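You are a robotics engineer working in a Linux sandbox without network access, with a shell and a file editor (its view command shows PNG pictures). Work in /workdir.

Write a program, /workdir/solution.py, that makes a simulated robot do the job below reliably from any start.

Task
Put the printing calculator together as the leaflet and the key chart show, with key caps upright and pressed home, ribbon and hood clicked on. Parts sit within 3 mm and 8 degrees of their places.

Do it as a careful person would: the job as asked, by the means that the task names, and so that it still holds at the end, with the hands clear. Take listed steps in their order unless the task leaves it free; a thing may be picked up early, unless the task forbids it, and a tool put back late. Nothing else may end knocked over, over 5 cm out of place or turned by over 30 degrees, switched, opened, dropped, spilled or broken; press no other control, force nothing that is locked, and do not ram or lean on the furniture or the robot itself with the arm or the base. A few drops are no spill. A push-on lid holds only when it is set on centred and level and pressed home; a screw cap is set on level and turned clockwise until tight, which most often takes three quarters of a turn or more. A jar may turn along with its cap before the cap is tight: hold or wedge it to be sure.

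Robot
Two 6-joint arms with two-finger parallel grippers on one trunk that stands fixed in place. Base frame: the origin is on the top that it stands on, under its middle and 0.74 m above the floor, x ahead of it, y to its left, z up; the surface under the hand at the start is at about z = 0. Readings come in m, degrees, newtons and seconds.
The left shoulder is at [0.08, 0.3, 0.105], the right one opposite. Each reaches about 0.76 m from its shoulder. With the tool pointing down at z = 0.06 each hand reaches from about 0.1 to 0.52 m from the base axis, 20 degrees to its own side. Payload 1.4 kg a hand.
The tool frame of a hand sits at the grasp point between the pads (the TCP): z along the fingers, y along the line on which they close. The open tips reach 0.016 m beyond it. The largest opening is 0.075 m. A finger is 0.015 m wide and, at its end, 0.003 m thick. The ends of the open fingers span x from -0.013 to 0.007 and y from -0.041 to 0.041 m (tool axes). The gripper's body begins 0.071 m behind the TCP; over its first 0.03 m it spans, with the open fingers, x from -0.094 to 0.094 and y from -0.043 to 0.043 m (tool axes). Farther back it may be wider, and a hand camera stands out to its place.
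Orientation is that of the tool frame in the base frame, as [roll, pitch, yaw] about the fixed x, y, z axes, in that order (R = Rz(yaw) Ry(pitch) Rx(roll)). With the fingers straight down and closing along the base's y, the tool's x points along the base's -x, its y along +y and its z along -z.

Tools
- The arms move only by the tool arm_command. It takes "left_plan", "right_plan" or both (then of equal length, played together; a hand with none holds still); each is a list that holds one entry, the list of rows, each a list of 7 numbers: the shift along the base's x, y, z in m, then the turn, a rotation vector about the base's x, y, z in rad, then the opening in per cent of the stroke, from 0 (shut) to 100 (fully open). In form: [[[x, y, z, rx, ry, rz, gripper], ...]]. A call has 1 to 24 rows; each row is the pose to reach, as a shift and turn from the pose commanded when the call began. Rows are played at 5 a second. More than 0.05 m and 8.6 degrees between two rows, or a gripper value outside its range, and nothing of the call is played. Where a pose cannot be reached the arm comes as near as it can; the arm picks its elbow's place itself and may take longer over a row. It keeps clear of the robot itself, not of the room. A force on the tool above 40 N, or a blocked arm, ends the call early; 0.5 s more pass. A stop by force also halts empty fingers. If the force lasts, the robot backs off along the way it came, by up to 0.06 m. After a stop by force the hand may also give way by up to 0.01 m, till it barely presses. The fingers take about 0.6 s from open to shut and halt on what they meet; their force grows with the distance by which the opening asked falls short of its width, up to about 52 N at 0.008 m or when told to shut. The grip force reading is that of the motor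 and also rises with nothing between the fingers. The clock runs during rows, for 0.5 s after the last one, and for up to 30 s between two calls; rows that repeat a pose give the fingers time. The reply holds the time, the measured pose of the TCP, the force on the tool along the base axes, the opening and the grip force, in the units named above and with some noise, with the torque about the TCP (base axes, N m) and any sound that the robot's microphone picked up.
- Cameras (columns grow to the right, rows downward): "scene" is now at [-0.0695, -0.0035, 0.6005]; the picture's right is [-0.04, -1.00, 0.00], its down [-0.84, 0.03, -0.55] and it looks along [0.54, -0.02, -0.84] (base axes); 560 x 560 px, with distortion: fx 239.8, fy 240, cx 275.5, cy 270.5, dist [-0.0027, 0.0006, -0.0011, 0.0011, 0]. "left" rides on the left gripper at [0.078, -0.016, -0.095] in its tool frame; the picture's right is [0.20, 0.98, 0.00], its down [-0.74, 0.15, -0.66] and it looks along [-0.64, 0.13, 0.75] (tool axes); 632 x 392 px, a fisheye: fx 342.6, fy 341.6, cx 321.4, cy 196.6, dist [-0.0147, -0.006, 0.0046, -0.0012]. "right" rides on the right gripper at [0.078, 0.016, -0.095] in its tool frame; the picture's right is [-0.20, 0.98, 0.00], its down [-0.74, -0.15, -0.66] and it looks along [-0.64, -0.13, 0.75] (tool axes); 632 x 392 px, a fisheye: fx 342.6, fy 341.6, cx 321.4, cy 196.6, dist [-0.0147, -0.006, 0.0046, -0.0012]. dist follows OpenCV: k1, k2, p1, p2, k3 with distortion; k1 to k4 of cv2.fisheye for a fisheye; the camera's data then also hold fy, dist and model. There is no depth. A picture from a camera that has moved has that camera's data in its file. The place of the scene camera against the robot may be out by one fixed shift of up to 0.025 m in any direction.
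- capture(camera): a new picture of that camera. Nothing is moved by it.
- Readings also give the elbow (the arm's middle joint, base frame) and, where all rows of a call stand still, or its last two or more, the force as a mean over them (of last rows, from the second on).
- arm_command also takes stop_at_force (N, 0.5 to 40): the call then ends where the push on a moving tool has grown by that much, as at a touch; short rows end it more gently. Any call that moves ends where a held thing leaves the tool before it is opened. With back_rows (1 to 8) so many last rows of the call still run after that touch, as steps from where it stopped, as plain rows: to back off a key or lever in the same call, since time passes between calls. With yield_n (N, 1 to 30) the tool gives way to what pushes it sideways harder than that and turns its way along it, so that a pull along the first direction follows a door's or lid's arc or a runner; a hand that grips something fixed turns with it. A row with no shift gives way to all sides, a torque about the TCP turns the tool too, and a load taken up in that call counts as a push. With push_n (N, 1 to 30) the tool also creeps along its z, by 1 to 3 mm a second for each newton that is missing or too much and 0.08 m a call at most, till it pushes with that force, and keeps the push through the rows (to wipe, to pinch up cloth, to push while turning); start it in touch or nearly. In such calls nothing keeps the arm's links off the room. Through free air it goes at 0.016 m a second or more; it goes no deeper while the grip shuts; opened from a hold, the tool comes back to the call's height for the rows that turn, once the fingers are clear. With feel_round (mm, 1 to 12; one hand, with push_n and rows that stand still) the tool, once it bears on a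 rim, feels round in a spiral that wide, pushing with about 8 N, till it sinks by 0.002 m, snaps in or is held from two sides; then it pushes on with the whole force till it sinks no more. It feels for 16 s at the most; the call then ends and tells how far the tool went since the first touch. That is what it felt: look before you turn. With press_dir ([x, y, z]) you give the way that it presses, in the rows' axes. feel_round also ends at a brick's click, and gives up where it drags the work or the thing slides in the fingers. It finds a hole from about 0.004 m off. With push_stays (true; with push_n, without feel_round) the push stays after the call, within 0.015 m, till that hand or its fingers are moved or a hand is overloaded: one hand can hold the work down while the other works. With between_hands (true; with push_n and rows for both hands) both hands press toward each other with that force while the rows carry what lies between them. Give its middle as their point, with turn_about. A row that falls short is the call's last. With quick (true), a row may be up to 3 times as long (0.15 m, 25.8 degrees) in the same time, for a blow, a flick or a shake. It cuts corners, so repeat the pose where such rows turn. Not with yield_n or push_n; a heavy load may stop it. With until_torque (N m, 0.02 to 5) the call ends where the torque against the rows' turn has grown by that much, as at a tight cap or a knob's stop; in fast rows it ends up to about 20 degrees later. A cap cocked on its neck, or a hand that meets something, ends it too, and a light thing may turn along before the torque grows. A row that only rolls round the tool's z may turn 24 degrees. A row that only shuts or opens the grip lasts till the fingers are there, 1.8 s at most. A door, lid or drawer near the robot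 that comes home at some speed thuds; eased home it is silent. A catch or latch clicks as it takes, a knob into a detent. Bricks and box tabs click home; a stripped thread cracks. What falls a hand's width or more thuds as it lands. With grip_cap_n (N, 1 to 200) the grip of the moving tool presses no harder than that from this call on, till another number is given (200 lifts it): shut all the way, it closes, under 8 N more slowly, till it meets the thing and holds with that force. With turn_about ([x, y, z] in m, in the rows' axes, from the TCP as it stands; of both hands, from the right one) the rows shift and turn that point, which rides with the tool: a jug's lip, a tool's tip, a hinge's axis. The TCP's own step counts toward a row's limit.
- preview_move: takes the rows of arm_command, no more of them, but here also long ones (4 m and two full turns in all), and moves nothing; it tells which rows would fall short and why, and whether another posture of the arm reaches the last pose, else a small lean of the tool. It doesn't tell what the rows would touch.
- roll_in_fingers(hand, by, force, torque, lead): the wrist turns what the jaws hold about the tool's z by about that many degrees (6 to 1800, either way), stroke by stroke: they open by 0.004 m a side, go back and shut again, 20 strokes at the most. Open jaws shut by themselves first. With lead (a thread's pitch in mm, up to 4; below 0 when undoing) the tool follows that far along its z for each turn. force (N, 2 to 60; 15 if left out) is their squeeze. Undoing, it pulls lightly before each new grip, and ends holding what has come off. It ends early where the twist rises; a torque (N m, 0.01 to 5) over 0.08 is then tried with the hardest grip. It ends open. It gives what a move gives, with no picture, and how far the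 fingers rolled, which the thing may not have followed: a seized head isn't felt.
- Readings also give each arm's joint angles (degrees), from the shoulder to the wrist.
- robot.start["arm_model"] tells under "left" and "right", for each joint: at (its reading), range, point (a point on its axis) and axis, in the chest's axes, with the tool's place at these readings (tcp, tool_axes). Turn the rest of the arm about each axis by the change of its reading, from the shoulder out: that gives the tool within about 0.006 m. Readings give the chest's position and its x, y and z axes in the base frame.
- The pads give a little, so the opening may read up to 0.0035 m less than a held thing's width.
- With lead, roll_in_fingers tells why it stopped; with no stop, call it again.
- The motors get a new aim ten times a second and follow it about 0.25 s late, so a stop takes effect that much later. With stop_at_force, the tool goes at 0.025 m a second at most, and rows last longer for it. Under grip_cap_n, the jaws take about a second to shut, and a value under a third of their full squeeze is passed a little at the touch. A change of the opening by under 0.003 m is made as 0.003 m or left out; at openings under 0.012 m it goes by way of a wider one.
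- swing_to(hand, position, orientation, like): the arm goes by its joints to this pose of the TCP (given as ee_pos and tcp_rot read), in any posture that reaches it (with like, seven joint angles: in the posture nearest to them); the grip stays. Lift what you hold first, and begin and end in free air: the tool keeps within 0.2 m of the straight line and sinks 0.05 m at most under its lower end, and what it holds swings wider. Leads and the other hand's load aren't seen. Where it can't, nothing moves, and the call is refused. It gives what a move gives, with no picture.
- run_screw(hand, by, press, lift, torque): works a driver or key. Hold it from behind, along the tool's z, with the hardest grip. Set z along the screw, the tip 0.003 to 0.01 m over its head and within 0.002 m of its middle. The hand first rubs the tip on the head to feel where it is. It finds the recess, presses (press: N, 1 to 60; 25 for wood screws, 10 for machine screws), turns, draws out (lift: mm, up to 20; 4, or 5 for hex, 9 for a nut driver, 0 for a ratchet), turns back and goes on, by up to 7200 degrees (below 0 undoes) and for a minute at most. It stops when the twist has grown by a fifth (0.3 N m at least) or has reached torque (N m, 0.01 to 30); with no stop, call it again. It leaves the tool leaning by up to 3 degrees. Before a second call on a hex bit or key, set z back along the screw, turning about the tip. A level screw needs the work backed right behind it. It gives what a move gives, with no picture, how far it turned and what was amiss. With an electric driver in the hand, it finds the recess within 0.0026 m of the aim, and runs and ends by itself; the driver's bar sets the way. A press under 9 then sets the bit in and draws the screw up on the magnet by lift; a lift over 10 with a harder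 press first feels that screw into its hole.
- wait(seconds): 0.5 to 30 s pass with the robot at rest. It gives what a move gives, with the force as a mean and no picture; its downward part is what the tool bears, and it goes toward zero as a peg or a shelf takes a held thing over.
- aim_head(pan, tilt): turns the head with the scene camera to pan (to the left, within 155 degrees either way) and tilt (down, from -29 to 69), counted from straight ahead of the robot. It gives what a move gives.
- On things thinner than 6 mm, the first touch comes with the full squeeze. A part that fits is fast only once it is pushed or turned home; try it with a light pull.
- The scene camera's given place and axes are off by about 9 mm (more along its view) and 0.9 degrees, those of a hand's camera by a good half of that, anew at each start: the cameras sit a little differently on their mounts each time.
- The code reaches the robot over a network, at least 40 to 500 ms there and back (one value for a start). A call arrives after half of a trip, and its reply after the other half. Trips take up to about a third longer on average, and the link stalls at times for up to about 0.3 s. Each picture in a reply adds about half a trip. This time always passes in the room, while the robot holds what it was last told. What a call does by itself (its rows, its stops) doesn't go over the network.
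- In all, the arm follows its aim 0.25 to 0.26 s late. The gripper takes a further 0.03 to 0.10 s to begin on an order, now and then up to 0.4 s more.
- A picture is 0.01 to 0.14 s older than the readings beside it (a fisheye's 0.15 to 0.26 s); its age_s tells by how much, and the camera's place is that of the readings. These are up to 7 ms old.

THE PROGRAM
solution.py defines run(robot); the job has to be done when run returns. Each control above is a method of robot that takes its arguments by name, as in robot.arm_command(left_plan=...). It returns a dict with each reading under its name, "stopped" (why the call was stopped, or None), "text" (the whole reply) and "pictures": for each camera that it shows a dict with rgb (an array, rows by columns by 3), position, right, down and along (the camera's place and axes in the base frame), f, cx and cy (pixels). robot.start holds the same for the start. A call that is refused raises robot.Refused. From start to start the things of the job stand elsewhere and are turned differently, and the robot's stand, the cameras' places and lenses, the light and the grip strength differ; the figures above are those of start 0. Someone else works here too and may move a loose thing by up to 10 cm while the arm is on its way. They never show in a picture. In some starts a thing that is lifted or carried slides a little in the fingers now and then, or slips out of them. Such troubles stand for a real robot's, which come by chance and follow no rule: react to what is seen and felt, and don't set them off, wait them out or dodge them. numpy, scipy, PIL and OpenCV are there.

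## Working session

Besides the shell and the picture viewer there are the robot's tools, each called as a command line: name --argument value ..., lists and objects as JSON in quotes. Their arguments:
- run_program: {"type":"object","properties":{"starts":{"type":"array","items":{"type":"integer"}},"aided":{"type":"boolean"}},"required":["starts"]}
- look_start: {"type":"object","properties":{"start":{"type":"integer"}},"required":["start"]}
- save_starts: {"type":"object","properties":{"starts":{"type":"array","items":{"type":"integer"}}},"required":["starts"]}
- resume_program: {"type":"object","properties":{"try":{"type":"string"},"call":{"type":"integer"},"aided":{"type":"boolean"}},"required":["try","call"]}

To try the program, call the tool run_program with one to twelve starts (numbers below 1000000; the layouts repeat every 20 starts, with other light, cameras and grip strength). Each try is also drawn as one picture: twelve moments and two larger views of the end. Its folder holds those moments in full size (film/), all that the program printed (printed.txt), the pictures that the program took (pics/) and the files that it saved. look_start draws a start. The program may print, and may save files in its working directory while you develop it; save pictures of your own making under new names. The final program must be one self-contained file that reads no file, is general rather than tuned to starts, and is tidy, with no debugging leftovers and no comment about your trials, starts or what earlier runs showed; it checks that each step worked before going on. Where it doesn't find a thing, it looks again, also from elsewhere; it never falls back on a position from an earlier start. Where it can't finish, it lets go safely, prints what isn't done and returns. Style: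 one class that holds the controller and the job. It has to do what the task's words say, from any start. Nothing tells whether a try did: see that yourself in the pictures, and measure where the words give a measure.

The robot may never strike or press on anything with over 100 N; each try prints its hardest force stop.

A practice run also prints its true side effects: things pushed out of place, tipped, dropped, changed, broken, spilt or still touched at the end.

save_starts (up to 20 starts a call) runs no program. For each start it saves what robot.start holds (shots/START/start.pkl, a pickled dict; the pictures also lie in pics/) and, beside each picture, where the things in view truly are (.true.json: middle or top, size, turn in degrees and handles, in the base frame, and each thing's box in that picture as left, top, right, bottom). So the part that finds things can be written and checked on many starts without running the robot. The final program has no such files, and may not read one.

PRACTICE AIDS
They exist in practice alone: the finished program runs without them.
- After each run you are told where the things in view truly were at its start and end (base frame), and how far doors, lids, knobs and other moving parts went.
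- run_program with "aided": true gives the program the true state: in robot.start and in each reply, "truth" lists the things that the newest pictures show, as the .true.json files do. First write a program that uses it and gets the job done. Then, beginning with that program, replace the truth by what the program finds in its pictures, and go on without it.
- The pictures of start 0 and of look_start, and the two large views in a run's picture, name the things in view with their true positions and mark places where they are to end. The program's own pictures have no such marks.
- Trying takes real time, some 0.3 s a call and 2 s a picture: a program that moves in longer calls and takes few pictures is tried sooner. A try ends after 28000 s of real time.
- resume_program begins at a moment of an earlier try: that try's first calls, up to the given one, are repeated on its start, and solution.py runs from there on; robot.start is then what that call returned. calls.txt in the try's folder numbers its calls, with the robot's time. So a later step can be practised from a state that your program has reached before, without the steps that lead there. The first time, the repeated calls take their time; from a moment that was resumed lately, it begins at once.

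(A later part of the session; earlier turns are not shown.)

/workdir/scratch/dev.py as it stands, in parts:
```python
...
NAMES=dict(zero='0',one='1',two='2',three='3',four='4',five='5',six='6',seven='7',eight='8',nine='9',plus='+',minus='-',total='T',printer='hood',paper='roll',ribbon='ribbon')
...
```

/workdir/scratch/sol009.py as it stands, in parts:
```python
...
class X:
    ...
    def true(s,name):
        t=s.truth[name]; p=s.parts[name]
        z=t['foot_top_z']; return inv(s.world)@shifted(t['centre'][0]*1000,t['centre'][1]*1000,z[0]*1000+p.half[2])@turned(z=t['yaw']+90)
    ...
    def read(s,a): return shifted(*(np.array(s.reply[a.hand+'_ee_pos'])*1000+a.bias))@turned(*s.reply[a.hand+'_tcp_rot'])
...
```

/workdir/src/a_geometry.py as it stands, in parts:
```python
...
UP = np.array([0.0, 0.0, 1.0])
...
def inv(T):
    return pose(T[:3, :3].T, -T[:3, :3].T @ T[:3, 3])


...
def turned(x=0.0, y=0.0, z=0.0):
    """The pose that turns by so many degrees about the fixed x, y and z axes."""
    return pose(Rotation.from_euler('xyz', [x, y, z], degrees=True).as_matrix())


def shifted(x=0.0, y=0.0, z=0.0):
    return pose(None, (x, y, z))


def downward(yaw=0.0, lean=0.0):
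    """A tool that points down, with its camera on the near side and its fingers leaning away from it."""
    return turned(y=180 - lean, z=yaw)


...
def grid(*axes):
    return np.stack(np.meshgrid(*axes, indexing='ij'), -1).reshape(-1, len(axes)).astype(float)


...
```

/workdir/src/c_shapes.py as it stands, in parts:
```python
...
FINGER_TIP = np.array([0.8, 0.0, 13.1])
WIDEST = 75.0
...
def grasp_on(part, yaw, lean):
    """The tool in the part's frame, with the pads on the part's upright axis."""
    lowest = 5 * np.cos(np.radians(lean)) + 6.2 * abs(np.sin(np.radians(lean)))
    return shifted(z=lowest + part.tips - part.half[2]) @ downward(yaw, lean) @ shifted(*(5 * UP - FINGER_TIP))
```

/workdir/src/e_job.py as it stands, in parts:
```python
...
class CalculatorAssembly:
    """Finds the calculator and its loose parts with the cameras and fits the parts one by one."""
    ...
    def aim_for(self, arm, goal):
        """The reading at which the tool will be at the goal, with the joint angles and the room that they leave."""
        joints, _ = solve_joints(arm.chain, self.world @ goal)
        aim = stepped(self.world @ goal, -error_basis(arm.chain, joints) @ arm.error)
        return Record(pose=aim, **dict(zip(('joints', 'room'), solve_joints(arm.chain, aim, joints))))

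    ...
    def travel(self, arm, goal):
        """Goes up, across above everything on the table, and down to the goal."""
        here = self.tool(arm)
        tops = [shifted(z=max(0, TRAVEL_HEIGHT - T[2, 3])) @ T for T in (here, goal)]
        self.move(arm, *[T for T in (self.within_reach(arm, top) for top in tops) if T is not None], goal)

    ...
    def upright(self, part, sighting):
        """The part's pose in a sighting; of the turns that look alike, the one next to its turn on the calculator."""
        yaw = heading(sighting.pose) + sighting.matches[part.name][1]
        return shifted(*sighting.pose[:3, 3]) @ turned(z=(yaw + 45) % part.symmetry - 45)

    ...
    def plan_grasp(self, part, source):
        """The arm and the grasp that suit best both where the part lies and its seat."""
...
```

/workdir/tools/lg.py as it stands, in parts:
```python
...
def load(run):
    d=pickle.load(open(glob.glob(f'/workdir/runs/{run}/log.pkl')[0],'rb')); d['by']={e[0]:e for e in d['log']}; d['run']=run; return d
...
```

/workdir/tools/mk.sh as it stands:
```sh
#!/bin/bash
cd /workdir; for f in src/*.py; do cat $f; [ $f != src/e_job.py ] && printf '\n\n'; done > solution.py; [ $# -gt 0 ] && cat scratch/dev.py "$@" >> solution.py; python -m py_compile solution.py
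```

```bash
cd /workdir && cut -c1-200 runs/013_start1/notes.txt | grep -v scan | head -150
```

```text
22 == plan ribbon ('right', array([ 0. , 10. , 15.4,  6. ])) [ -12.5  -288.7    11.76] [ 0.    0.   -0.79]
29 picked 0.62 [ 0.63  0.   11.32] [179.68  -9.69 179.99] 55.3
31   off [-1.16 -2.51 43.99 -0.65 -0.59  0.04] inhand [ 0.37 -0.02 11.54] depth 0.0 shares 0.92 0.61 281 F [3.0, 2.1, 1.1]
33   off [ 1.45  1.86 11.81 -0.51 -0.14  0.03] inhand [ 0.15 -0.29 11.76] depth 0.0 shares 0.72 0.59 333 F [0.7, 0.3, 0.1]
35   off [ 0.43  0.82 17.92 -0.55 -0.12 -0.59] inhand [-0.23 -0.05 12.29] depth 0.0 shares 0.77 0.57 311 F [1.3, 0.6, 0.9]
37   off [-0.42  0.24  1.63  0.6   0.26  0.26] inhand [ 0.68  0.09 11.21] depth 0.0 shares 0.93 0.61 388 F [0.3, 0.6, 3.5]
38    # arm_command None ['heard: snap']
39   pressed True F [-2.1, 0.2, -2.3]
42 sits ribbon True [-0.4   0.11  0.72  0.49 -0.12  0.69] 0.84 0.57 315
42 == plan hood ('right', array([90.  , 10.  , 12.6 ,  9.34])) [  70.34 -195.49   15.34] [ 0.    0.   -0.07]
53 picked 0.85 [10.91  0.   10.28] [169.48   0.1  -89.95] 51.2
55   off [ 0.98 -3.85 49.68 -0.33 -0.09 -0.04] inhand [13.26  0.07  9.74] depth 0.0 shares 0.93 0.84 606 F [0.7, 0.0, -1.0]
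57   off [-1.11  0.12 19.24 -0.51  0.12 -0.21] inhand [13.31  0.08  9.72] depth 0.0 shares 0.93 0.8 619 F [0.4, 1.1, 0.6]
59   off [-0.26  0.33  1.58  0.21 -0.67  0.43] inhand [13.35  0.09  9.74] depth 0.0 shares 0.93 0.78 592 F [0.9, 1.1, 3.1]
60    # arm_command None ['heard: snap']
61   pressed True F [-3.7, -2.8, -4.1]
64 sits hood True [-0.02 -1.3   0.31  0.68  0.1   0.57] 0.98 0.68 591
72 == plan roll ('right', array([90.  , 20.  ,  6.82,  9.05])) [  -9.74 -186.84   28.56] [0.   0.   0.44]
79 picked 0.88 [0.9  0.   9.33] [160.04  -0.18 -90.  ] 47.5
81   off [ 1.48 -2.22 47.56 -0.15 -0.97 -0.01] inhand [0.46 0.04 7.93] depth 0.0 shares 0.94 0.8 472 F [-5.5, -2.3, -3.1]
82    # arm_command None ['right hand out of reach, approached as far as the arm can: row 1 (row 1: joint 4 at its end (1 is at the shoulder); short by 0.009 m and 0.0 degrees)']
83   off [ 1.48 -2.37 47.72 -0.26 -1.07 -0.02] inhand [0.57 0.08 7.81] depth 0.0 shares 0.95 0.82 477 F [-1.4, -0.3, -1.7]
84    # arm_command None ['right hand out of reach, approached as far as the arm can: row 2 (row 2: joint 4 at its end (1 is at the shoulder); short by 0.008 m and 2.0 degrees)']
85   off [ 0.64 -2.42 48.95 -0.19 -1.18  0.07] inhand [0.55 0.09 7.84] depth 0.0 shares 0.92 0.8 465 F [1.3, -0.5, -0.4]
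86    # arm_command None ['right hand out of reach, approached as far as the arm can: row 1 (row 1: joint 4 at its end (1 is at the shoulder); short by 0.005 m and 0.0 degrees)']
87   off [-0.63 -2.84 50.87 -0.28 -1.07  0.13] inhand [0.55 0.12 7.81] depth 0.0 shares 0.92 0.79 454 F [-0.9, -1.4, -0.9]
88    # arm_command None ['right hand out of reach, approached as far as the arm can: row 1 (row 1: joint 4 at its end (1 is at the shoulder); short by 0.004 m and 0.0 degrees)']
89   off [-0.5  -3.23 51.92 -0.2  -1.43  0.07] inhand [0.53 0.1  7.86] depth 0.0 shares 0.92 0.81 461 F [-0.1, -0.5, -0.7]
90    # arm_command None ['right hand out of reach, approached as far as the arm can: row 2 (row 2: joint 4 at its end (1 is at the shoulder); short by 0.01 m and 2.0 degrees)']
91   off [-3.05 -4.23 58.78  0.12 -2.04 -0.46] inhand [0.53 0.07 7.81] depth 0.0 shares 0.95 0.82 443 F [4.4, 1.4, 1.4]
92    # arm_command None ['right hand out of reach, approached as far as the arm can: row 1 (row 1: joint 4 at its end (1 is at the shoulder); short by 0.004 m and 0.0 degrees)']
93   off [-4.11 -4.41 60.25  0.13 -2.06 -0.46] inhand [0.56 0.04 7.8 ] depth 0.0 shares 0.95 0.83 437 F [-0.2, -0.2, -1.5]
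94    # arm_command None ['right hand out of reach, approached as far as the arm can: row 1 (row 1: joint 4 at its end (1 is at the shoulder); short by 0.005 m and 0.0 degrees)']
95   off [-4.92 -3.71 61.53  0.25 -2.3  -0.29] inhand [0.58 0.07 7.83] depth 0.0 shares 0.96 0.85 436 F [2.1, -0.2, -0.9]
96    # arm_command None ['right hand out of reach, approached as far as the arm can: row 1 (row 1: joint 4 at its end (1 is at the shoulder); short by 0.005 m and 0.0 degrees)']
97   off [-5.68 -4.13 67.68  0.79 -3.3  -0.21] inhand [0.57 0.06 7.91] depth 0.0 shares 0.96 0.86 426 F [-4.9, -3.5, -3.9]
98    # arm_command None ['right hand out of reach, approached as far as the arm can: row 1 (row 1: joint 4 at its end (1 is at the shoulder); short by 0.004 m and 0.0 degrees)']
99   off [-6.54 -4.66 68.64  0.65 -3.37 -0.3 ] inhand [0.56 0.05 7.89] depth 0.0 shares 0.96 0.86 418 F [0.7, 0.8, -1.2]
100    # arm_command None ['right hand out of reach, approached as far as the arm can: row 1 (row 1: joint 4 at its end (1 is at the shoulder); short by 0.004 m and 0.0 degrees)']
101   off [-7.03 -4.61 72.5   0.79 -3.96 -0.37] inhand [0.6  0.07 7.8 ] depth 0.0 shares 0.96 0.87 414 F [1.8, 1.3, -0.3]
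102    # arm_command None ['right hand out of reach, approached as far as the arm can: row 1 (row 1: joint 4 at its end (1 is at the shoulder); short by 0.005 m and 0.0 degrees)']
103   off [-8.29 -5.6  73.8   0.59 -4.24 -0.49] inhand [0.69 0.17 7.59] depth 0.0 shares 0.96 0.87 415 F [5.1, 2.7, 2.4]
104    # arm_command None ['right hand out of reach, approached as far as the arm can: row 1 (row 1: joint 4 at its end (1 is at the shoulder); short by 0.005 m and 0.0 degrees)']
105   off [-8.9  -5.93 75.95  0.84 -4.41 -0.58] inhand [0.66 0.13 7.68] depth 0.0 shares 0.99 0.87 415 F [0.6, 0.8, -0.2]
106    # arm_command None ['right hand out of reach, approached as far as the arm can: row 1 (row 1: joint 4 at its end (1 is at the shoulder); short by 0.006 m and 0.0 degrees)']
107   off [-8.99 -5.8  76.54  0.87 -4.55 -0.52] inhand [0.66 0.13 7.68] depth 0.0 shares 0.99 0.87 415 F [0.9, 2.0, -0.1]
108    # arm_command None ['right hand out of reach, approached as far as the arm can: row 1 (row 1: joint 4 at its end (1 is at the shoulder); short by 0.005 m and 0.0 degrees)']
109   off [-9.87 -5.91 79.54  0.91 -4.87 -0.52] inhand [0.69 0.16 7.61] depth 0.0 shares 0.97 0.88 416 F [4.8, 2.4, 2.2]
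110    # arm_command None ['right hand out of reach, approached as far as the arm can: row 2 (row 2: joint 4 at its end (1 is at the shoulder); short by 0.014 m and 6.0 degrees)']
111   off [-11.48  -6.03  83.88   1.44  -5.57  -0.88] inhand [0.68 0.11 7.68] depth 0.0 shares 1.0 0.88 413 F [0.4, -0.2, 0.2]
112    # arm_command None ['right hand out of reach, approached as far as the arm can: row 2 (row 2: joint 4 at its end (1 is at the shoulder); short by 0.015 m and 6.0 degrees)']
113   off [-13.68  -6.98  89.17   1.53  -5.69  -0.88] inhand [0.69 0.11 7.68] depth 0.0 shares 0.99 0.9 393 F [2.0, 0.1, -0.8]
113 Traceback (most recent call last):
  File "solution.py", line 1055, in body
    try: job.assemble()
         ~~~~~~~~~~~~^^
  File "solution.py", line 1004, in assemble
    self.install(part)
    ~~~~~~~~~~~~^^^^^^
  File "solution.py", line 985, in install
    self.set_on(arm, part)
    ~~~~~~~~~~~^^^^^^^^^^^
  File "solution.py", line 954, in set_on
    raise RuntimeError(f'{part.name} does not go onto its mount')
RuntimeError: roll does not go onto its mount
```

```bash
cd /workdir && ls shots | head -30 | tr '\n' ' '; cat > scratch/f4.py <<'E'
import sys; sys.path.insert(0,'/workdir/tools')
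from lg import *
import json
def layout(s):
    st=pickle.load(open(f'shots/{s}/start.pkl','rb')); t=json.load(open(glob.glob(f'shots/{s}/pics/*scene.true.json')[0]))
    t=t if isinstance(t,list) else t['things']
    t0={x['name'].split()[0]:x for x in t}; o=np.array(t0['ribbon']['centre'][:2])*1000+[10,285]
    T={NAMES[x['name'].split()[0]]:shifted(*(np.array(x['centre'][:2])*1000-o),np.mean(x['foot_top_z'])*1000)@turned(z=x['yaw']+90) for x in t if x['name'].split()[0] in NAMES and 'tray' not in x['name']}
    return st,o,T
if __name__=='__main__':
  seen=set()
  for s in range(20):
    st,o,T=layout(s)
    if tuple(np.round(o,-1)) in seen: continue
    seen.add(tuple(np.round(o,-1)))
    job=CalculatorAssembly(Record(start=st)); job.world=shifted(*o)
    print('start',s,o)
    for p in job.parts[1:3]:
        for arm in job.arms[1:]:
          for yaw in (90,-90,0):
            out=[]
            for lean in (0,10,20,30):
              for tilt in ((0,15,30) if p.name=='roll' and yaw else (0,)):
                g=turned(y=-tilt)@grasp_on(p,yaw,lean)
                out.append('%d/%d:%3d'%(lean,tilt,min(job.aim_for(arm,shifted(z=z)@X@g).room for X,z in ((T[p.name],0),(T[p.name],30+p.half[2]),(p.seat,0),(p.seat,p.hover+12)))))
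            if yaw==90 or p.name=='roll' and yaw==0: print('  ',p.name,arm.hand,yaw,*out)
E
python scratch/f4.py
```

```text
0 1 10 11 12 13 14 15 16 17 18 19 2 3 4 5 6 7 8 9 start 0 [350.   0.]
   hood right 90 0/0:-90 10/0:  6 20/0: 18 30/0: 23
   roll right 90 0/0:-90 0/15:-90 0/30: 28 10/0:-90 10/15: 15 10/30: 32 20/0:-90 20/15: 28 20/30: 27 30/0: 14 30/15: 39 30/30: 24
   roll right 0 0/0:-90 10/0:-90 20/0:  4 30/0: 26
start 1 [350. -50.]
   hood right 90 0/0:  1 10/0: 11 20/0: 20 30/0: 18
   roll right 90 0/0:-90 0/15: 11 0/30: 31 10/0:-90 10/15: 22 10/30: 27 20/0:  5 20/15: 32 20/30: 25 30/0: 16 30/15: 32 30/30: 24
   roll right 0 0/0:-90 10/0:-90 20/0: 16 30/0: 33
start 2 [300.   0.]
   hood right 90 0/0:  1 10/0: 13 20/0: 24 30/0: 26
   roll right 90 0/0:-90 0/15:  9 0/30: 30 10/0: -3 10/15: 23 10/30: 25 20/0: 12 20/15: 33 20/30: 20 30/0: 25 30/15: 30 30/30: 17
   roll right 0 0/0:-90 10/0: -2 20/0: 16 30/0: 30
start 3 [350. 100.]
   hood right 90 0/0:-90 10/0:-90 20/0:-90 30/0: 22
   roll right 90 0/0:-90 0/15:-90 0/30:-90 10/0:-90 10/15:-90 10/30: 15 20/0:-90 20/15:-90 20/30: 39 30/0:-90 30/15: 29 30/30: 33
   roll right 0 0/0:-90 10/0:-90 20/0:-90 30/0:-90
start 6 [350.  50.]
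   hood right 90 0/0:-90 10/0:-90 20/0: 12 30/0: 27
   roll right 90 0/0:-90 0/15:-90 0/30: 13 10/0:-90 10/15:-90 10/30: 33 20/0:-90 20/15: 21 20/30: 32 30/0:-90 30/15: 36 30/30: 27
   roll right 0 0/0:-90 10/0:-90 20/0:-90 30/0: 12
start 14 [ 350. -100.]
   hood right 90 0/0:  7 10/0: 14 20/0: 16 30/0: 12
   roll right 90 0/0:-11 0/15: 18 0/30: 26 10/0:  0 10/15: 26 10/30: 25 20/0:  9 20/15: 27 20/30: 25 30/0: 16 30/15: 18 30/30: 17
   roll right 0 0/0:-90 10/0:  4 20/0: 22 30/0: 36
```

```bash
cd /workdir && cat > tools/ed.py <<'E'
def sub(f,a,b,n=1):
    f='/workdir/src/'+[x for x in __import__('os').listdir('/workdir/src') if x.startswith(f)][0] if len(f)==1 else f
    s=open(f).read(); assert a in s,(f,a); open(f,'w').write(s.replace(a,b) if n==0 else s.replace(a,b,n))
E
python - <<'E'
import sys; sys.path.insert(0,'tools')
from ed import sub
sub('c',"""def grasp_on(part, yaw, lean):
    \"\"\"The tool in the part's frame, with the pads on the part's upright axis.\"\"\"
    lowest = 5 * np.cos(np.radians(lean)) + 6.2 * abs(np.sin(np.radians(lean)))
    return shifted(z=lowest + part.tips - part.half[2]) @ downward(yaw, lean) @ shifted(*(5 * UP - FINGER_TIP))
""","""def grasps_on(part):
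    \"\"\"Ways to take a part: the tool in its frame, the width between the pads, and how awkward each is.\"\"\"
    rolls = part.name == 'roll'
    for yaw, lean, tilt in grid([90, -90] if rolls else [0, 90, -90, 180], [0, 10, 20, 30], [0, 12, 24] if rolls else [0]):
        height = 5 * np.cos(np.radians(lean)) + 6.2 * np.sin(np.radians(lean)) + part.tips - part.half[2]
        width = 2 * part.half[0 if yaw % 180 else 1]
        if width < WIDEST - 15:
            grasp = turned(y=-tilt) @ shifted(z=height) @ downward(yaw, lean) @ shifted(*(5 * UP - FINGER_TIP))
            yield grasp, width, 0.15 * (lean + tilt) + 0.03 * abs(yaw), (yaw,lean,tilt)
""")
sub('e',"""        for yaw, lean in grid([0, 90, -90, 180], [0, 10, 20, 30]):
            width, grasp = 2 * part.half[0 if yaw % 180 else 1], grasp_on(part, yaw, lean)
            if width > WIDEST - 15:
                continue
""","""        stations = [source, shifted(z=30 + part.half[2]) @ source, part.seat, shifted(z=part.hover + 12) @ part.seat]
        for grasp, width, awkward, info in grasps_on(part):
""")
sub('e',"""                room = min(self.aim_for(arm, shifted(z=z) @ T @ grasp).room for T in (source, part.seat) for z in (0, 22))
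                merit = min(room, 7) + 3 * min(free, 3.5) - 0.15 * lean - 0.03 * abs(yaw) + 2 * (arm.side * source[1, 3] > 0)
""","""                room = min(self.aim_for(arm, T @ grasp).room for T in stations)
                merit = min(room, 10) + 3 * min(free, 3.5) - awkward + 2 * (arm.side * source[1, 3] > 0)
""")
sub('e',"info=(yaw,lean,room,free)","info=(*info,room,free)")
sub('e',"if self.aim_for(arm, leaning).room > 2:","if self.aim_for(arm, leaning).room > 5:")
sub('e',"""        top = np.r_[step[:2], max(step[2], 0) + lift, step[3:]]
        steps = [np.r_[0, 0, 0.7 * top[2], 0, 0, 0]]
""","""        top = step + [0, 0, lift, 0, 0, 0]
        steps = [np.r_[0, 0, 0.7 * max(top[2], 0), 0, 0, 0]]
""")
sub('e',"self.travel(arm, shifted(z=part.hover + 22) @ part.seat @ inv(hold.in_hand))","self.travel(arm, shifted(z=part.hover + 12) @ part.seat @ inv(hold.in_hand))")
E
tools/mk.sh scratch/e7.py; cat > scratch/f5.py <<'E'
from f4 import *
import multiprocessing as mp
def one(s):
    st,o,T=layout(s)
    job=CalculatorAssembly(Record(start=st)); job.world=shifted(*o); out=[]
    job.sightings=[Record(pose=T[p.name],shape=p,best=1) for p in job.parts if p.name in T]
    for p in job.parts:
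        if p.name not in T: out.append(p.name+'?'); continue
        src=job.upright(p,Record(pose=T[p.name],matches={p.name:(1,0)}))
        r=job.plan_grasp(p,src); out.append(p.name+(':NONE' if r is None else ':%s%d/%d/%d r%d f%.1f'%(r.arm.hand[0],*r.info)))
        p.fitted=True; job.sightings=[x for x in job.sightings if x.shape is not p]
    return f'{s} {o} '+' | '.join(out)
if __name__=='__main__':
    for l in mp.Pool(4).map(one,[0,1,2,3,6,14]): print(l)
E
cd scratch && cd .. && PYTHONPATH=scratch python scratch/f5.py; nproc
```

```text
2Traceback (most recent call last):
  File "/workdir/scratch/f5.py", line 1, in <module>
    from f4 import *
  File "/workdir/scratch/f4.py", line 2, in <module>
    from lg import *
  File "/workdir/tools/lg.py", line 2, in <module>
    from solution import *; from mont import mont
    ^^^^^^^^^^^^^^^^^^^^^^
  File "/workdir/solution.py", line 8, in <module>
    import cv2
ModuleNotFoundError: No module named 'cv2'
```

```bash
cd /workdir && echo $PYTHONPATH; python scratch/f5.py
```

```text
0 [350.   0.] ribbon:r0/10/0 r10 f6.0 | hood:r90/20/0 r18 f10.0 | roll:r90/10/12 r9 f7.0 | 7:l-90/0/0 r11 f4.0 | 8:r0/10/0 r14 f4.0 | 9:l0/10/0 r15 f4.0 | -:l0/10/0 r9 f4.0 | 4:l0/0/0 r15 f3.7 | 5:l0/0/0 r13 f3.7 | 6:r0/0/0 r12 f3.7 | +:l0/10/0 r14 f4.0 | 1:l0/0/0 r19 f3.7 | 2:r0/0/0 r13 f3.7 | 3:l0/0/0 r14 f3.7 | T:l0/0/0 r9 f4.0 | 0:l0/10/0 r26 f4.0
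1 [350. -50.] ribbon:r0/10/0 r16 f6.0 | hood:r90/10/0 r11 f10.0 | roll:r90/10/12 r17 f7.0 | 7:l-90/10/0 r17 f4.0 | 8:r0/10/0 r19 f4.0 | 9:l0/20/0 r18 f4.0 | -:l-90/20/0 r18 f4.0 | 4:l0/0/0 r11 f3.7 | 5:l0/10/0 r17 f4.0 | 6:r0/0/0 r16 f3.7 | +:l0/20/0 r14 f4.0 | 1:l0/0/0 r15 f3.7 | 2:r0/0/0 r17 f3.7 | 3:l0/10/0 r16 f4.0 | T:l0/10/0 r9 f4.0 | 0:l0/10/0 r22 f4.0
2 [300.   0.] ribbon:r0/10/0 r15 f6.0 | hood:r90/10/0 r13 f10.0 | roll:r90/20/0 r12 f9.0 | 7:l-90/0/0 r15 f4.0 | 8:r0/10/0 r17 f4.0 | 9:l0/10/0 r18 f4.0 | -:l0/10/0 r14 f4.0 | 4:l0/0/0 r18 f3.7 | 5:l0/0/0 r16 f3.7 | 6:r0/0/0 r16 f3.7 | +:l0/0/0 r10 f4.0 | 1:l0/0/0 r21 f3.7 | 2:r0/0/0 r16 f3.7 | 3:l0/0/0 r17 f3.7 | T:l0/0/0 r13 f4.0 | 0:l0/10/0 r26 f4.0
3 [350. 100.] ribbon:r0/30/0 r17 f6.0 | hood:r90/30/0 r22 f10.0 | roll:l-90/10/12 r20 f7.0 | 7:l0/10/0 r18 f4.0 | 8:l0/10/0 r10 f4.0 | 9:l0/10/0 r15 f4.0 | -:l0/10/0 r21 f4.0 | 4:l0/0/0 r19 f3.7 | 5:l0/0/0 r18 f3.7 | 6:r0/20/0 r16 f4.0 | +:l0/0/0 r15 f4.0 | 1:l0/0/0 r22 f3.7 | 2:r0/20/0 r13 f4.0 | 3:l0/0/0 r20 f3.7 | T:l0/0/0 r18 f4.0 | 0:l0/10/0 r30 f4.0
6 [350.  50.] ribbon:r0/20/0 r14 f6.0 | hood:r90/20/0 r12 f10.0 | roll:r90/20/12 r14 f7.2 | 7:l0/10/0 r14 f4.0 | 8:r0/20/0 r16 f4.0 | 9:l0/10/0 r19 f4.0 | -:l0/10/0 r16 f4.0 | 4:l0/0/0 r18 f3.7 | 5:l0/0/0 r16 f3.7 | 6:r0/10/0 r15 f4.0 | +:l0/0/0 r11 f4.0 | 1:l0/0/0 r21 f3.7 | 2:r0/10/0 r14 f4.0 | 3:l0/0/0 r18 f3.7 | T:l0/0/0 r15 f4.0 | 0:l0/10/0 r28 f4.0
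14 [ 350. -100.] ribbon:r0/10/0 r20 f6.0 | hood:r90/10/0 r14 f10.0 | roll:r90/0/12 r13 f6.8 | 7:l-90/10/0 r11 f4.0 | 8:r0/10/0 r23 f4.0 | 9:l0/30/0 r19 f4.0 | -:r0/30/0 r22 f4.0 | 4:l0/10/0 r14 f4.0 | 5:l0/10/0 r8 f4.0 | 6:r0/0/0 r18 f3.7 | +:l0/30/0 r10 f4.0 | 1:l0/0/0 r9 f3.7 | 2:r0/0/0 r20 f3.7 | 3:l0/20/0 r15 f4.0 | T:r0/10/0 r12 f4.0 | 0:l0/10/0 r16 f4.0
```

run_program --starts '[1,3,14]' --aided true

```text
start 1: the program ran to its end; ended at 913 s after 398 calls; force stops 0; side effects: none; picture: runs/014_start1/film.png
truly, at the start (base frame, m): paper roll middle [0.34, -0.235, 0.028], turned -90.0 degrees; zero key cap middle [0.242, 0.18, 0.011], turned -98.0 degrees; one key cap middle [0.36, 0.18, 0.011], turned -91.0 degrees; two key cap middle [0.255, -0.22, 0.011], turned 6.0 degrees; three key cap middle [0.42, 0.12, 0.011], turned -94.0 degrees; four key cap middle [0.3, 0.18, 0.011], turned -177.0 degrees; five key cap middle [0.42, 0.24, 0.011], turned -97.0 degrees; six key cap middle [0.255, -0.34, 0.011], turned -90.0 degrees; seven key cap middle [0.36, 0.12, 0.011], turned 7.0 degrees; eight key cap middle [0.255, -0.28, 0.011], turned -93.0 degrees; nine key cap middle [0.36, 0.24, 0.011], turned -176.0 degrees; total key cap middle [0.3, 0.12, 0.011], turned -96.0 degrees; plus key cap middle [0.42, 0.18, 0.011], turned -89.0 degrees; minus key cap middle [0.3, 0.24, 0.011], turned 8.0 degrees; ribbon cassette middle [0.34, -0.335, 0.012], turned -90.0 degrees; printer hood middle [0.423, -0.28, 0.016], turned -90.0 degrees
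truly, at the end (base frame, m): paper roll middle [0.457, -0.049, 0.078], turned -90.0 degrees; zero key cap middle [0.245, -0.029, 0.04], turned -91.0 degrees; one key cap middle [0.276, 0.002, 0.046], turned -90.0 degrees; two key cap middle [0.276, -0.029, 0.046], turned -90.0 degrees; three key cap middle [0.276, -0.06, 0.046], turned -90.0 degrees; four key cap middle [0.307, 0.002, 0.052], turned -90.0 degrees; five key cap middle [0.307, -0.029, 0.052], turned -90.0 degrees; six key cap middle [0.307, -0.06, 0.052], turned -91.0 degrees; seven key cap middle [0.338, 0.002, 0.058], turned -90.0 degrees; eight key cap middle [0.338, -0.029, 0.058], turned -90.0 degrees; nine key cap middle [0.338, -0.06, 0.058], turned -89.0 degrees; total key cap middle [0.276, -0.1, 0.046], turned -90.0 degrees; plus key cap middle [0.307, -0.1, 0.052], turned -90.0 degrees; minus key cap middle [0.338, -0.1, 0.058], turned -90.0 degrees; printer hood middle [0.389, -0.05, 0.062], turned -90.0 degrees; hood tray middle [0.34, -0.28, 0.006], turned -90.0 degrees
fitted ribbon hood roll 7 8 9 - 4 5 6 + 1 2 3 T 0
calls 398 pictures 142 cpu 165 clock 912.7

start 3: the program ran to its end; ended at 85 s after 41 calls; force stops 0; side effects: tenkey ribbon is still touched; picture: runs/014_start3/film.png
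truly, at the start (base frame, m): paper roll middle [0.34, -0.085, 0.028], turned -90.0 degrees; zero key cap middle [0.224, 0.333, 0.011], turned -98.0 degrees; one key cap middle [0.342, 0.334, 0.011], turned -91.0 degrees; two key cap middle [0.255, -0.07, 0.011], turned 6.0 degrees; three key cap middle [0.402, 0.274, 0.011], turned -94.0 degrees; four key cap middle [0.282, 0.333, 0.011], turned -177.0 degrees; five key cap middle [0.401, 0.394, 0.011], turned -97.0 degrees; six key cap middle [0.255, -0.19, 0.011], turned -90.0 degrees; seven key cap middle [0.342, 0.274, 0.011], turned 7.0 degrees; eight key cap middle [0.255, -0.13, 0.011], turned -93.0 degrees; nine key cap middle [0.341, 0.394, 0.011], turned -176.0 degrees; total key cap middle [0.282, 0.273, 0.011], turned -96.0 degrees; plus key cap middle [0.402, 0.334, 0.011], turned -89.0 degrees; minus key cap middle [0.281, 0.393, 0.011], turned 8.0 degrees; ribbon cassette middle [0.34, -0.185, 0.012], turned -90.0 degrees; printer hood middle [0.423, -0.13, 0.016], turned -90.0 degrees
truly, at the end (base frame, m): paper roll middle [0.34, -0.085, 0.028], turned -90.0 degrees; zero key cap middle [0.224, 0.333, 0.011], turned -98.0 degrees; one key cap middle [0.342, 0.334, 0.011], turned -91.0 degrees; two key cap middle [0.255, -0.07, 0.011], turned 6.0 degrees; three key cap middle [0.402, 0.274, 0.011], turned -94.0 degrees; four key cap middle [0.282, 0.333, 0.011], turned -177.0 degrees; five key cap middle [0.401, 0.394, 0.011], turned -97.0 degrees; six key cap middle [0.255, -0.19, 0.011], turned -90.0 degrees; seven key cap middle [0.342, 0.274, 0.011], turned 7.0 degrees; eight key cap middle [0.255, -0.13, 0.011], turned -93.0 degrees; nine key cap middle [0.341, 0.394, 0.011], turned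 -176.0 degrees; total key cap middle [0.282, 0.273, 0.011], turned -96.0 degrees; plus key cap middle [0.402, 0.334, 0.011], turned -89.0 degrees; minus key cap middle [0.281, 0.393, 0.011], turned 8.0 degrees; ribbon cassette middle [0.385, 0.1, 0.059], turned -91.0 degrees; printer hood middle [0.423, -0.13, 0.016], turned -90.0 degrees
setback: ribbon and its seat are not both to be seen
FAILED RuntimeError('ribbon and its seat are not both to be seen')
fitted 
calls 41 pictures 18 cpu 22 clock 84.6

start 14: the program ran to its end; ended at 503 s after 222 calls; force stops 0; side effects: tenkey minus is still touched; picture: runs/014_start14/film.png
truly, at the start (base frame, m): paper roll middle [0.34, -0.285, 0.028], turned -90.0 degrees; zero key cap middle [0.241, 0.156, 0.011], turned -98.0 degrees; one key cap middle [0.359, 0.156, 0.011], turned -91.0 degrees; two key cap middle [0.255, -0.27, 0.011], turned 6.0 degrees; three key cap middle [0.42, 0.096, 0.011], turned -94.0 degrees; four key cap middle [0.299, 0.156, 0.011], turned -177.0 degrees; five key cap middle [0.419, 0.216, 0.011], turned -97.0 degrees; six key cap middle [0.255, -0.39, 0.011], turned -90.0 degrees; seven key cap middle [0.36, 0.096, 0.011], turned 7.0 degrees; eight key cap middle [0.255, -0.33, 0.011], turned -93.0 degrees; nine key cap middle [0.359, 0.216, 0.011], turned -176.0 degrees; total key cap middle [0.3, 0.096, 0.011], turned -96.0 degrees; plus key cap middle [0.419, 0.156, 0.011], turned -89.0 degrees; minus key cap middle [0.299, 0.216, 0.011], turned 8.0 degrees; ribbon cassette middle [0.34, -0.385, 0.012], turned -90.0 degrees; printer hood middle [0.423, -0.33, 0.016], turned -90.0 degrees
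truly, at the end (base frame, m): paper roll middle [0.443, -0.108, 0.078], turned -95.0 degrees; zero key cap middle [0.241, 0.156, 0.011], turned -98.0 degrees; one key cap middle [0.359, 0.156, 0.011], turned -91.0 degrees; two key cap middle [0.255, -0.27, 0.011], turned 6.0 degrees; three key cap middle [0.42, 0.096, 0.011], turned -94.0 degrees; four key cap middle [0.299, 0.156, 0.011], turned -177.0 degrees; five key cap middle [0.419, 0.216, 0.011], turned -97.0 degrees; six key cap middle [0.255, -0.39, 0.011], turned -90.0 degrees; seven key cap middle [0.329, -0.046, 0.058], turned -95.0 degrees; eight key cap middle [0.326, -0.077, 0.058], turned -97.0 degrees; nine key cap middle [0.324, -0.108, 0.058], turned -94.0 degrees; total key cap middle [0.3, 0.096, 0.011], turned -96.0 degrees; plus key cap middle [0.419, 0.156, 0.011], turned -89.0 degrees; minus key cap middle [0.32, -0.147, 0.058], turned -94.0 degrees; printer hood middle [0.375, -0.102, 0.062], turned -95.0 degrees; printing calculator middle [0.337, -0.099, 0.045], turned -95.0 degrees
setback: hood is not to be found within reach
setback: - and its seat are not both to be seen
FAILED RuntimeError('- and its seat are not both to be seen')
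fitted ribbon hood roll 7 8 9
calls 222 pictures 87 cpu 93 clock 502.7
```

```bash
cd /workdir; cut -c1-170 runs/014_start1/notes.txt | grep -v scan | tail -n +17 | head -130
```

```text
91 sits hood True [ 0.08 -0.02 -0.03  0.01 -0.43  0.09] 0.96 0.69 605
91 == plan roll ('right', array([90.  , 10.  , 12.  , 15.11,  7.02])) [  -9.42 -186.06   28.53] [ 0.    0.   -0.17]
119 == plan roll ('right', array([90.  , 10.  , 12.  , 15.11,  7.02])) [  -7.86 -216.81   27.46] [0.   0.   0.48]
126 picked 0.8 [-0.17  0.    7.88] [169.92 -12.05 -88.02] 47.5
128   off [ 0.92 -2.57 36.74  0.34  0.39  0.92] inhand [0.16 0.07 5.52] depth 0.0 shares 0.93 0.83 399 F [0.7, 0.5, -0.8]
130   off [-0.07  0.43 22.61 -0.32  0.78  0.18] inhand [0.17 0.08 5.49] depth 0.0 shares 0.87 0.83 340 F [0.7, 0.1, -0.5]
132   off [ 0.19  0.86  0.72 -0.08  0.36 -0.41] inhand [-0.1   0.06  5.5 ] depth 0.0 shares 0.78 0.75 228 F [0.5, 0.3, 1.9]
133   pressed True F [-0.8, -0.9, -1.5]
136 sits roll True [ 0.23  0.94  0.49  0.26 -1.24 -0.49] 0.77 0.73 330
136 == plan 7 ('left', array([-90.  ,  10.  ,   0.  ,  17.97,   3.85])) [  8.76 174.2   10.35] [ 0.    0.   98.15]
144 picked 0.77 [ 2.24  0.   10.43] [-169.84   -0.05   90.15] 16.3
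146   off [ 2.65  0.26 28.89 -1.42  0.18  0.02] inhand [ 1.58 -0.32  9.31] depth 0.0 shares 0.78 0.71 648 F [-0.8, 1.0, -1.0]
148   off [-0.91 -1.83 17.57 -2.18 -0.34 -0.22] inhand [ 1.26 -0.24  8.41] depth 0.0 shares 0.65 0.73 689 F [0.3, -0.7, 0.5]
150   off [-0.16 -1.02 12.66 -2.26 -0.32 -0.18] inhand [ 1.29 -0.23  8.52] depth 0.0 shares 0.76 0.74 708 F [-0.2, 0.0, 0.0]
152   off [-0.38  1.22  4.37 -2.84 -0.58  0.35] inhand [ 2.19 -0.44  6.6 ] depth 0.0 shares 0.77 0.73 691 F [1.1, -0.6, 6.2]
154   off [-0.18  1.77  5.21  0.03 -0.12  0.43] inhand [ 1.61 -0.26  7.6 ] depth -2.2 shares 0.75 0.68 636 F [1.5, -0.3, 4.7]
156   off [ 1.03 -1.46 10.01  0.1  -0.5   0.2 ] inhand [ 1.33 -0.15  8.14] depth -3.2 shares 0.77 0.7 676 F [1.1, -2.8, 7.7]
158   off [ 0.38 -1.42  0.03 -0.21  0.24  0.08] inhand [ 1.2  -0.14  8.31] depth 2.0 shares 0.75 0.71 638 F [2.5, -2.2, 6.8]
159    # arm_command None ['heard: snap']
160   pressed True F [-2.9, 2.5, -0.7]
163 sits 7 True [ 0.08 -0.59 -0.36 -1.93  0.34 -0.33] 1.0 0.67 645
163 == plan 8 ('right', array([ 0.  , 10.  ,  0.  , 17.14,  3.66])) [ -94.9  -231.29   10.16] [ 0.    0.   -2.92]
171 picked 0.67 [-0.01  0.   11.23] [-179.88   -9.82  179.33] 16.0
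173   off [ 3.28 -0.84 28.15  0.35  0.63 -0.27] inhand [-1.39 -0.22 12.27] depth 0.0 shares 0.72 0.75 569 F [-0.3, 0.2, 0.1]
175   off [-0.89  1.03 12.19 -0.42 -0.14 -0.19] inhand [-1.41 -0.19 12.1 ] depth 0.0 shares 0.65 0.77 631 F [-0.6, 0.1, -0.4]
177   off [ 1.36 -0.08 -0.03  0.23 -0.19 -0.27] inhand [-1.69 -0.34 12.51] depth 0.0 shares 0.65 0.75 604 F [-0.2, 0.3, 5.3]
178    # arm_command None ['heard: snap']
179   pressed True F [-1.3, -1.4, -2.1]
182 sits 8 True [ 0.59 -0.15 -0.58 -0.11 -2.82  0.69] 0.92 0.72 551
182 == plan 9 ('left', array([ 0.  , 20.  ,  0.  , 18.52,  4.01])) [  9.54 291.08  10.51] [  0.     0.   -86.99]
190 picked 0.7 [ 3.78  0.   13.54] [-179.99  -20.06  179.79] 16.0
192   off [ 2.63  0.96 27.68  0.57 -1.   -0.57] inhand [ 2.61  0.13 13.24] depth 0.0 shares 0.78 0.67 364 F [0.6, -0.2, 0.7]
194   off [ 1.1  -1.1  14.47 -0.28  0.4  -0.75] inhand [ 1.45  0.07 13.89] depth 0.0 shares 0.78 0.67 415 F [-0.2, -1.2, -0.2]
196   off [ 1.97  0.38  0.47 -0.44  0.16  0.29] inhand [ 1.13  0.21 14.37] depth 0.0 shares 0.8 0.65 410 F [0.2, -0.9, 2.5]
197    # arm_command None ['heard: snap']
198   pressed True F [-1.5, 1.6, -0.7]
201 sits 9 True [-0.38  0.25  0.18  0.31 -2.32  1.38] 0.86 0.59 317
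201 == plan - ('left', array([-90.  ,  20.  ,   0.  ,  19.58,   3.41])) [-51.49 290.64   9.91] [ 0.    0.   97.81]
208 picked 0.55 [ 1.87  0.   11.99] [-160.      0.83   89.17] 16.3
210   off [ 2.52  2.34 21.27 -1.    0.24  0.46] inhand [ 1.15 -0.04 11.05] depth 0.0 shares 0.65 0.61 210 F [0.6, -1.3, -0.1]
212   off [-1.15 -3.42 18.91 -1.89 -0.08 -1.  ] inhand [ 1.1  -0.1  11.21] depth 0.0 shares 0.67 0.59 205 F [0.6, -0.7, 0.7]
214   off [-0.52  1.2  10.56  0.02  0.24 -0.05] inhand [ 0.84 -0.12 11.55] depth 0.0 shares 0.67 0.6 206 F [0.9, -1.8, 0.8]
216   off [ 0.42  0.73  2.01 -0.37 -0.34 -0.15] inhand [ 0.82 -0.15 11.54] depth 0.0 shares 0.62 0.62 216 F [1.1, -0.8, 2.8]
217    # arm_command None ['heard: snap']
218   pressed True F [-2.1, 4.3, -2.3]
221 sits - True [-0.05  0.52  0.51  0.82  0.87 -0.82] 0.76 0.52 183
221 == plan 4 ('left', array([ 0.  ,  0.  ,  0.  , 10.8 ,  3.68])) [-49.13 231.87  10.75] [  0.     0.   -87.29]
228 picked 0.83 [-0.95  0.   10.77] [179.96  -0.11 179.51] 16.3
230   off [ 1.51  1.17 31.52 -0.13 -2.73 -0.17] inhand [-1.55  0.1   9.15] depth 0.0 shares 0.89 0.76 528 F [0.6, -0.5, 0.3]
232   off [ 0.82  0.21  9.19  0.61 -0.1  -0.17] inhand [-2.43  0.31 10.63] depth 0.0 shares 1.0 0.77 520 F [1.6, -1.0, 0.5]
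234   off [ 1.41  0.09 -1.16  0.17 -0.26  0.1 ] inhand [-2.89  0.37 11.25] depth 0.0 shares 1.0 0.72 486 F [0.2, -0.6, 2.9]
235    # arm_command None ['heard: snap']
236   pressed True F [-1.4, 1.2, -0.5]
239 sits 4 True [ 0.2   0.11 -0.8   0.14 -1.38  0.04] 1.0 0.69 518
239 == plan 5 ('left', array([ 0.  , 10.  ,  0.  , 16.63,  4.22])) [ 70.49 292.38  10.72] [ 0.    0.   -6.18]
246 picked 0.79 [ 1.47  0.   10.18] [-179.96  -10.1  -179.77] 16.3
248   off [ 2.71 -0.92 27.71  0.38 -1.48  0.12] inhand [-0.95  0.3   9.91] depth 0.0 shares 0.66 0.7 465 F [1.0, -0.2, 0.1]
250   off [-0.79  1.09 13.41  0.54 -2.02  0.49] inhand [-0.09  0.08  8.96] depth 0.0 shares 0.84 0.7 508 F [1.1, -1.2, -0.4]
252   off [ 1.71  0.02 -0.68 -0.57 -3.03  0.36] inhand [-0.52  0.22  8.95] depth 0.0 shares 0.9 0.65 466 F [-0.2, 0.2, 3.8]
253    # arm_command None ['heard: snap']
254   pressed True F [-2.7, 2.6, -2.4]
257 sits 5 True [ 0.38 -0.15 -0.7  -0.05 -2.53  0.39] 1.0 0.64 439
257 == plan 6 ('right', array([ 0.  ,  0.  ,  0.  , 13.61,  3.61])) [ -93.94 -291.42   10.11] [0.   0.   1.43]
265 picked 0.84 [ 0.8   0.   10.86] [-179.83    0.05  179.15] 16.3
267   off [ 2.34 -1.73 28.64  0.17 -2.65  0.38] inhand [-0.4  -0.33 10.47] depth 0.0 shares 1.0 0.74 494 F [-0.8, -1.4, 0.5]
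269   off [ 1.76  0.18 12.32 -0.47 -1.2  -0.24] inhand [-0.53 -0.49 10.6 ] depth 0.0 shares 1.0 0.76 486 F [0.5, 0.2, 0.6]
271   off [ 1.5  -0.28 -1.47 -0.07 -0.34 -0.02] inhand [-0.66 -0.51 10.75] depth 0.0 shares 0.98 0.68 444 F [1.0, 0.2, 3.0]
272    # arm_command None ['heard: snap']
273   pressed True F [-1.8, -1.9, 0.6]
276 sits 6 True [ 0.25 -0.64 -0.79 -4.39 -1.82 -2.58] 0.92 0.69 451
276 == plan + ('left', array([ 0.  , 20.  ,  0.  , 14.16,  3.33])) [ 71.57 230.33   9.83] [0.   0.   1.18]
288 picked 0.59 [-0.64  0.   10.25] [179.83 -19.81 179.72] 16.0
290   off [ 4.7  -0.88 27.75 -0.23  0.02 -0.17] inhand [-4.98  0.01 13.94] depth 0.0 shares 0.67 0.72 456 F [-1.9, 3.3, -1.5]
292   off [ 1.29  1.02 12.77  0.23 -0.47  0.25] inhand [-4.69  0.01 13.25] depth 0.0 shares 0.55 0.68 469 F [-0.8, 0.2, 0.1]
294   off [ 3.24 -0.18 -0.86 -0.22 -2.25  0.07] inhand [-5.42  0.01 14.24] depth 0.0 shares 0.7 0.68 420 F [0.0, -0.3, 1.7]
295    # arm_command None ['heard: snap']
296   pressed True F [-1.3, 3.0, -1.6]
299 sits + True [-0.33 -0.04  0.12 -0.98 -2.2  -0.47] 0.85 0.63 413
299 == plan 1 ('left', array([ 0.  ,  0.  ,  0.  , 15.03,  3.68])) [ 10.3  232.42  10.61] [ 0.    0.   -0.32]
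306 picked 0.85 [ 0.9   0.   10.07] [-179.95   -0.05 -179.34] 16.3
308   off [ 1.61 -2.2  30.94 -1.47 -3.8   0.54] inhand [-0.04 -0.01  8.96] depth 0.0 shares 0.94 0.66 419 F [0.0, 0.7, -1.0]
310   off [-0.43  0.68 11.96  0.11 -0.95  0.2 ] inhand [-0.3   0.08  9.4 ] depth 0.0 shares 1.0 0.66 384 F [0.0, 0.0, 0.3]
312   off [ 0.88  0.09 -0.62 -0.27 -0.51 -0.1 ] inhand [-0.46  0.11  9.6 ] depth 0.0 shares 1.0 0.69 402 F [0.4, -0.5, 2.1]
313    # arm_command None ['heard: snap']
314   pressed True F [-2.9, 2.4, -1.4]
317 sits 1 True [ 0.08  0.19 -0.83  0.88 -1.38  0.74] 0.99 0.61 405
317 == plan 2 ('right', array([ 0.  ,  0.  ,  0.  , 15.06,  3.68])) [ -94.   -172.03   10.51] [ 0.    0.   96.46]
325 picked 0.73 [ 0.86  0.   11.15] [-179.95    0.04  178.89] 16.3
327   off [ 2.23  0.04 32.37  0.56 -2.49 -0.39] inhand [0.48 0.   9.42] depth 0.0 shares 0.89 0.7 469 F [-1.3, -2.1, -0.9]
329   off [ 1.    0.39 10.03  0.05 -0.93 -0.27] inhand [-0.14 -0.29 10.41] depth 0.0 shares 0.98 0.62 407 F [-0.2, 0.2, 0.2]
331   off [-0.22  0.5   4.    0.41 -0.32 -0.01] inhand [-0.57 -0.45 11.03] depth 0.0 shares 1.0 0.64 431 F [1.0, 0.9, 6.5]
333   off [ 0.31 -0.45  0.58 -0.55  0.06 -0.01] inhand [-0.66 -0.54 11.16] depth -2.4 shares 0.98 0.6 391 F [-0.4, 1.3, 3.6]
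334    # arm_command None ['heard: snap']
335   pressed True F [-2.4, -2.2, -1.2]
338 sits 2 True [ 0.13 -0.06 -0.72  1.31 -1.56 -0.58] 0.93 0.61 382
338 == plan 3 ('left', array([-90.  ,  10.  ,   0.  ,  20.44,   3.63])) [-111.03  216.09   10.77] [ 0.   0.  -8.5]
341 == plan 3 ('left', array([ 0.  , 10.  ,  0.  , 15.94,  3.68])) [ 69.04 171.67  10.18] [ 0.    0.   -5.38]
348 picked 0.67 [ 2.57  0.   12.23] [-179.98  -10.   -179.41] 16.0
350   off [ 1.62  0.32 34.12 -0.61 -2.7  -0.21] inhand [ 1.64 -0.12 11.56] depth 0.0 shares 0.73 0.66 398 F [1.0, 0.8, 0.1]
352   off [ 1.38  0.87  9.94  0.55 -2.41  0.27] inhand [ 0.43  0.17 12.59] depth 0.0 shares 0.98 0.61 359 F [0.6, 0.3, -0.2]
354   off [ 1.95  0.32 -0.98 -0.19 -1.2   0.17] inhand [ 0.04  0.23 13.24] depth 0.0 shares 0.94 0.56 325 F [0.8, -1.0, 3.7]
355    # arm_command None ['heard: snap']
356   pressed True F [-1.6, 1.6, -0.7]
359 sits 3 True [ 0.22 -0.   -0.53 -0.91 -2.27  0.17] 1.0 0.57 348
359 == plan T ('left', array([ 0.  , 10.  ,  0.  ,  8.74,  3.25])) [-49.97 170.88   9.75] [ 0.    0.   -6.19]
366 picked 0.56 [ 2.82  0.   11.7 ] [ 179.93  -10.01 -179.45] 16.0
368   off [ 0.    0.21 28.05 -0.91 -2.57  0.36] inhand [ 2.25 -0.26 12.04] depth 0.0 shares 0.79 0.67 379 F [0.8, 0.1, -0.2]
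370   off [ 2.7  -0.76  9.12  1.41 -2.21 -0.01] inhand [ 0.7   0.   13.59] depth 0.0 shares 0.86 0.58 297 F [1.3, -0.7, 0.1]
372   off [ 0.03  0.07 11.65  0.4  -0.3   0.4 ] inhand [ 0.26  0.03 14.06] depth 0.0 shares 0.82 0.58 302 F [0.8, -0.8, -0.3]
374   off [ 1.85  0.54 -0.39 -0.47 -0.13  0.32] inhand [-0.2   0.21 14.75] depth 0.0 shares 0.77 0.51 261 F [0.6, -1.8, 3.2]
375    # arm_command None ['heard: snap']
376   pressed True F [-2.1, 2.0, -4.6]
379 sits T True [ 0.16  0.23 -0.41 -1.09 -1.16 -0.39] 1.0 0.58 329
379 == plan 0 ('left', array([ 0.  , 10.  ,  0.  , 22.2 ,  3.96])) [-107.9   230.71   10.46] [ 0.    0.   -8.01]
386 picked 0.68 [ 0.81  0.   11.07] [-179.88  -10.05 -179.91] 49.0
388   off [ 0.82  0.25 26.37 -0.08 -3.6   0.49] inhand [ 0.24  0.06 10.78] depth 0.0 shares 0.93 0.5 283 F [0.1, 0.0, 0.2]
390   off [-0.71 -1.49 15.24  0.7  -1.15  0.97] inhand [ 0.23  0.13 10.81] depth 0.0 shares 0.95 0.47 241 F [-0.4, 0.7, -0.9]
392   off [ 1.2  -0.53  0.06  0.7  -0.06  0.42] inhand [ 0.02  0.16 11.13] depth 0.0 shares 1.0 0.43 194 F [0.5, -0.7, 3.7]
393    # arm_command None ['heard: snap']
394   pressed True F [-1.6, 1.5, 1.0]
397 sits 0 True [ 0.02 -0.87 -0.38  0.62 -2.36 -0.28] 1.0 0.45 283
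```

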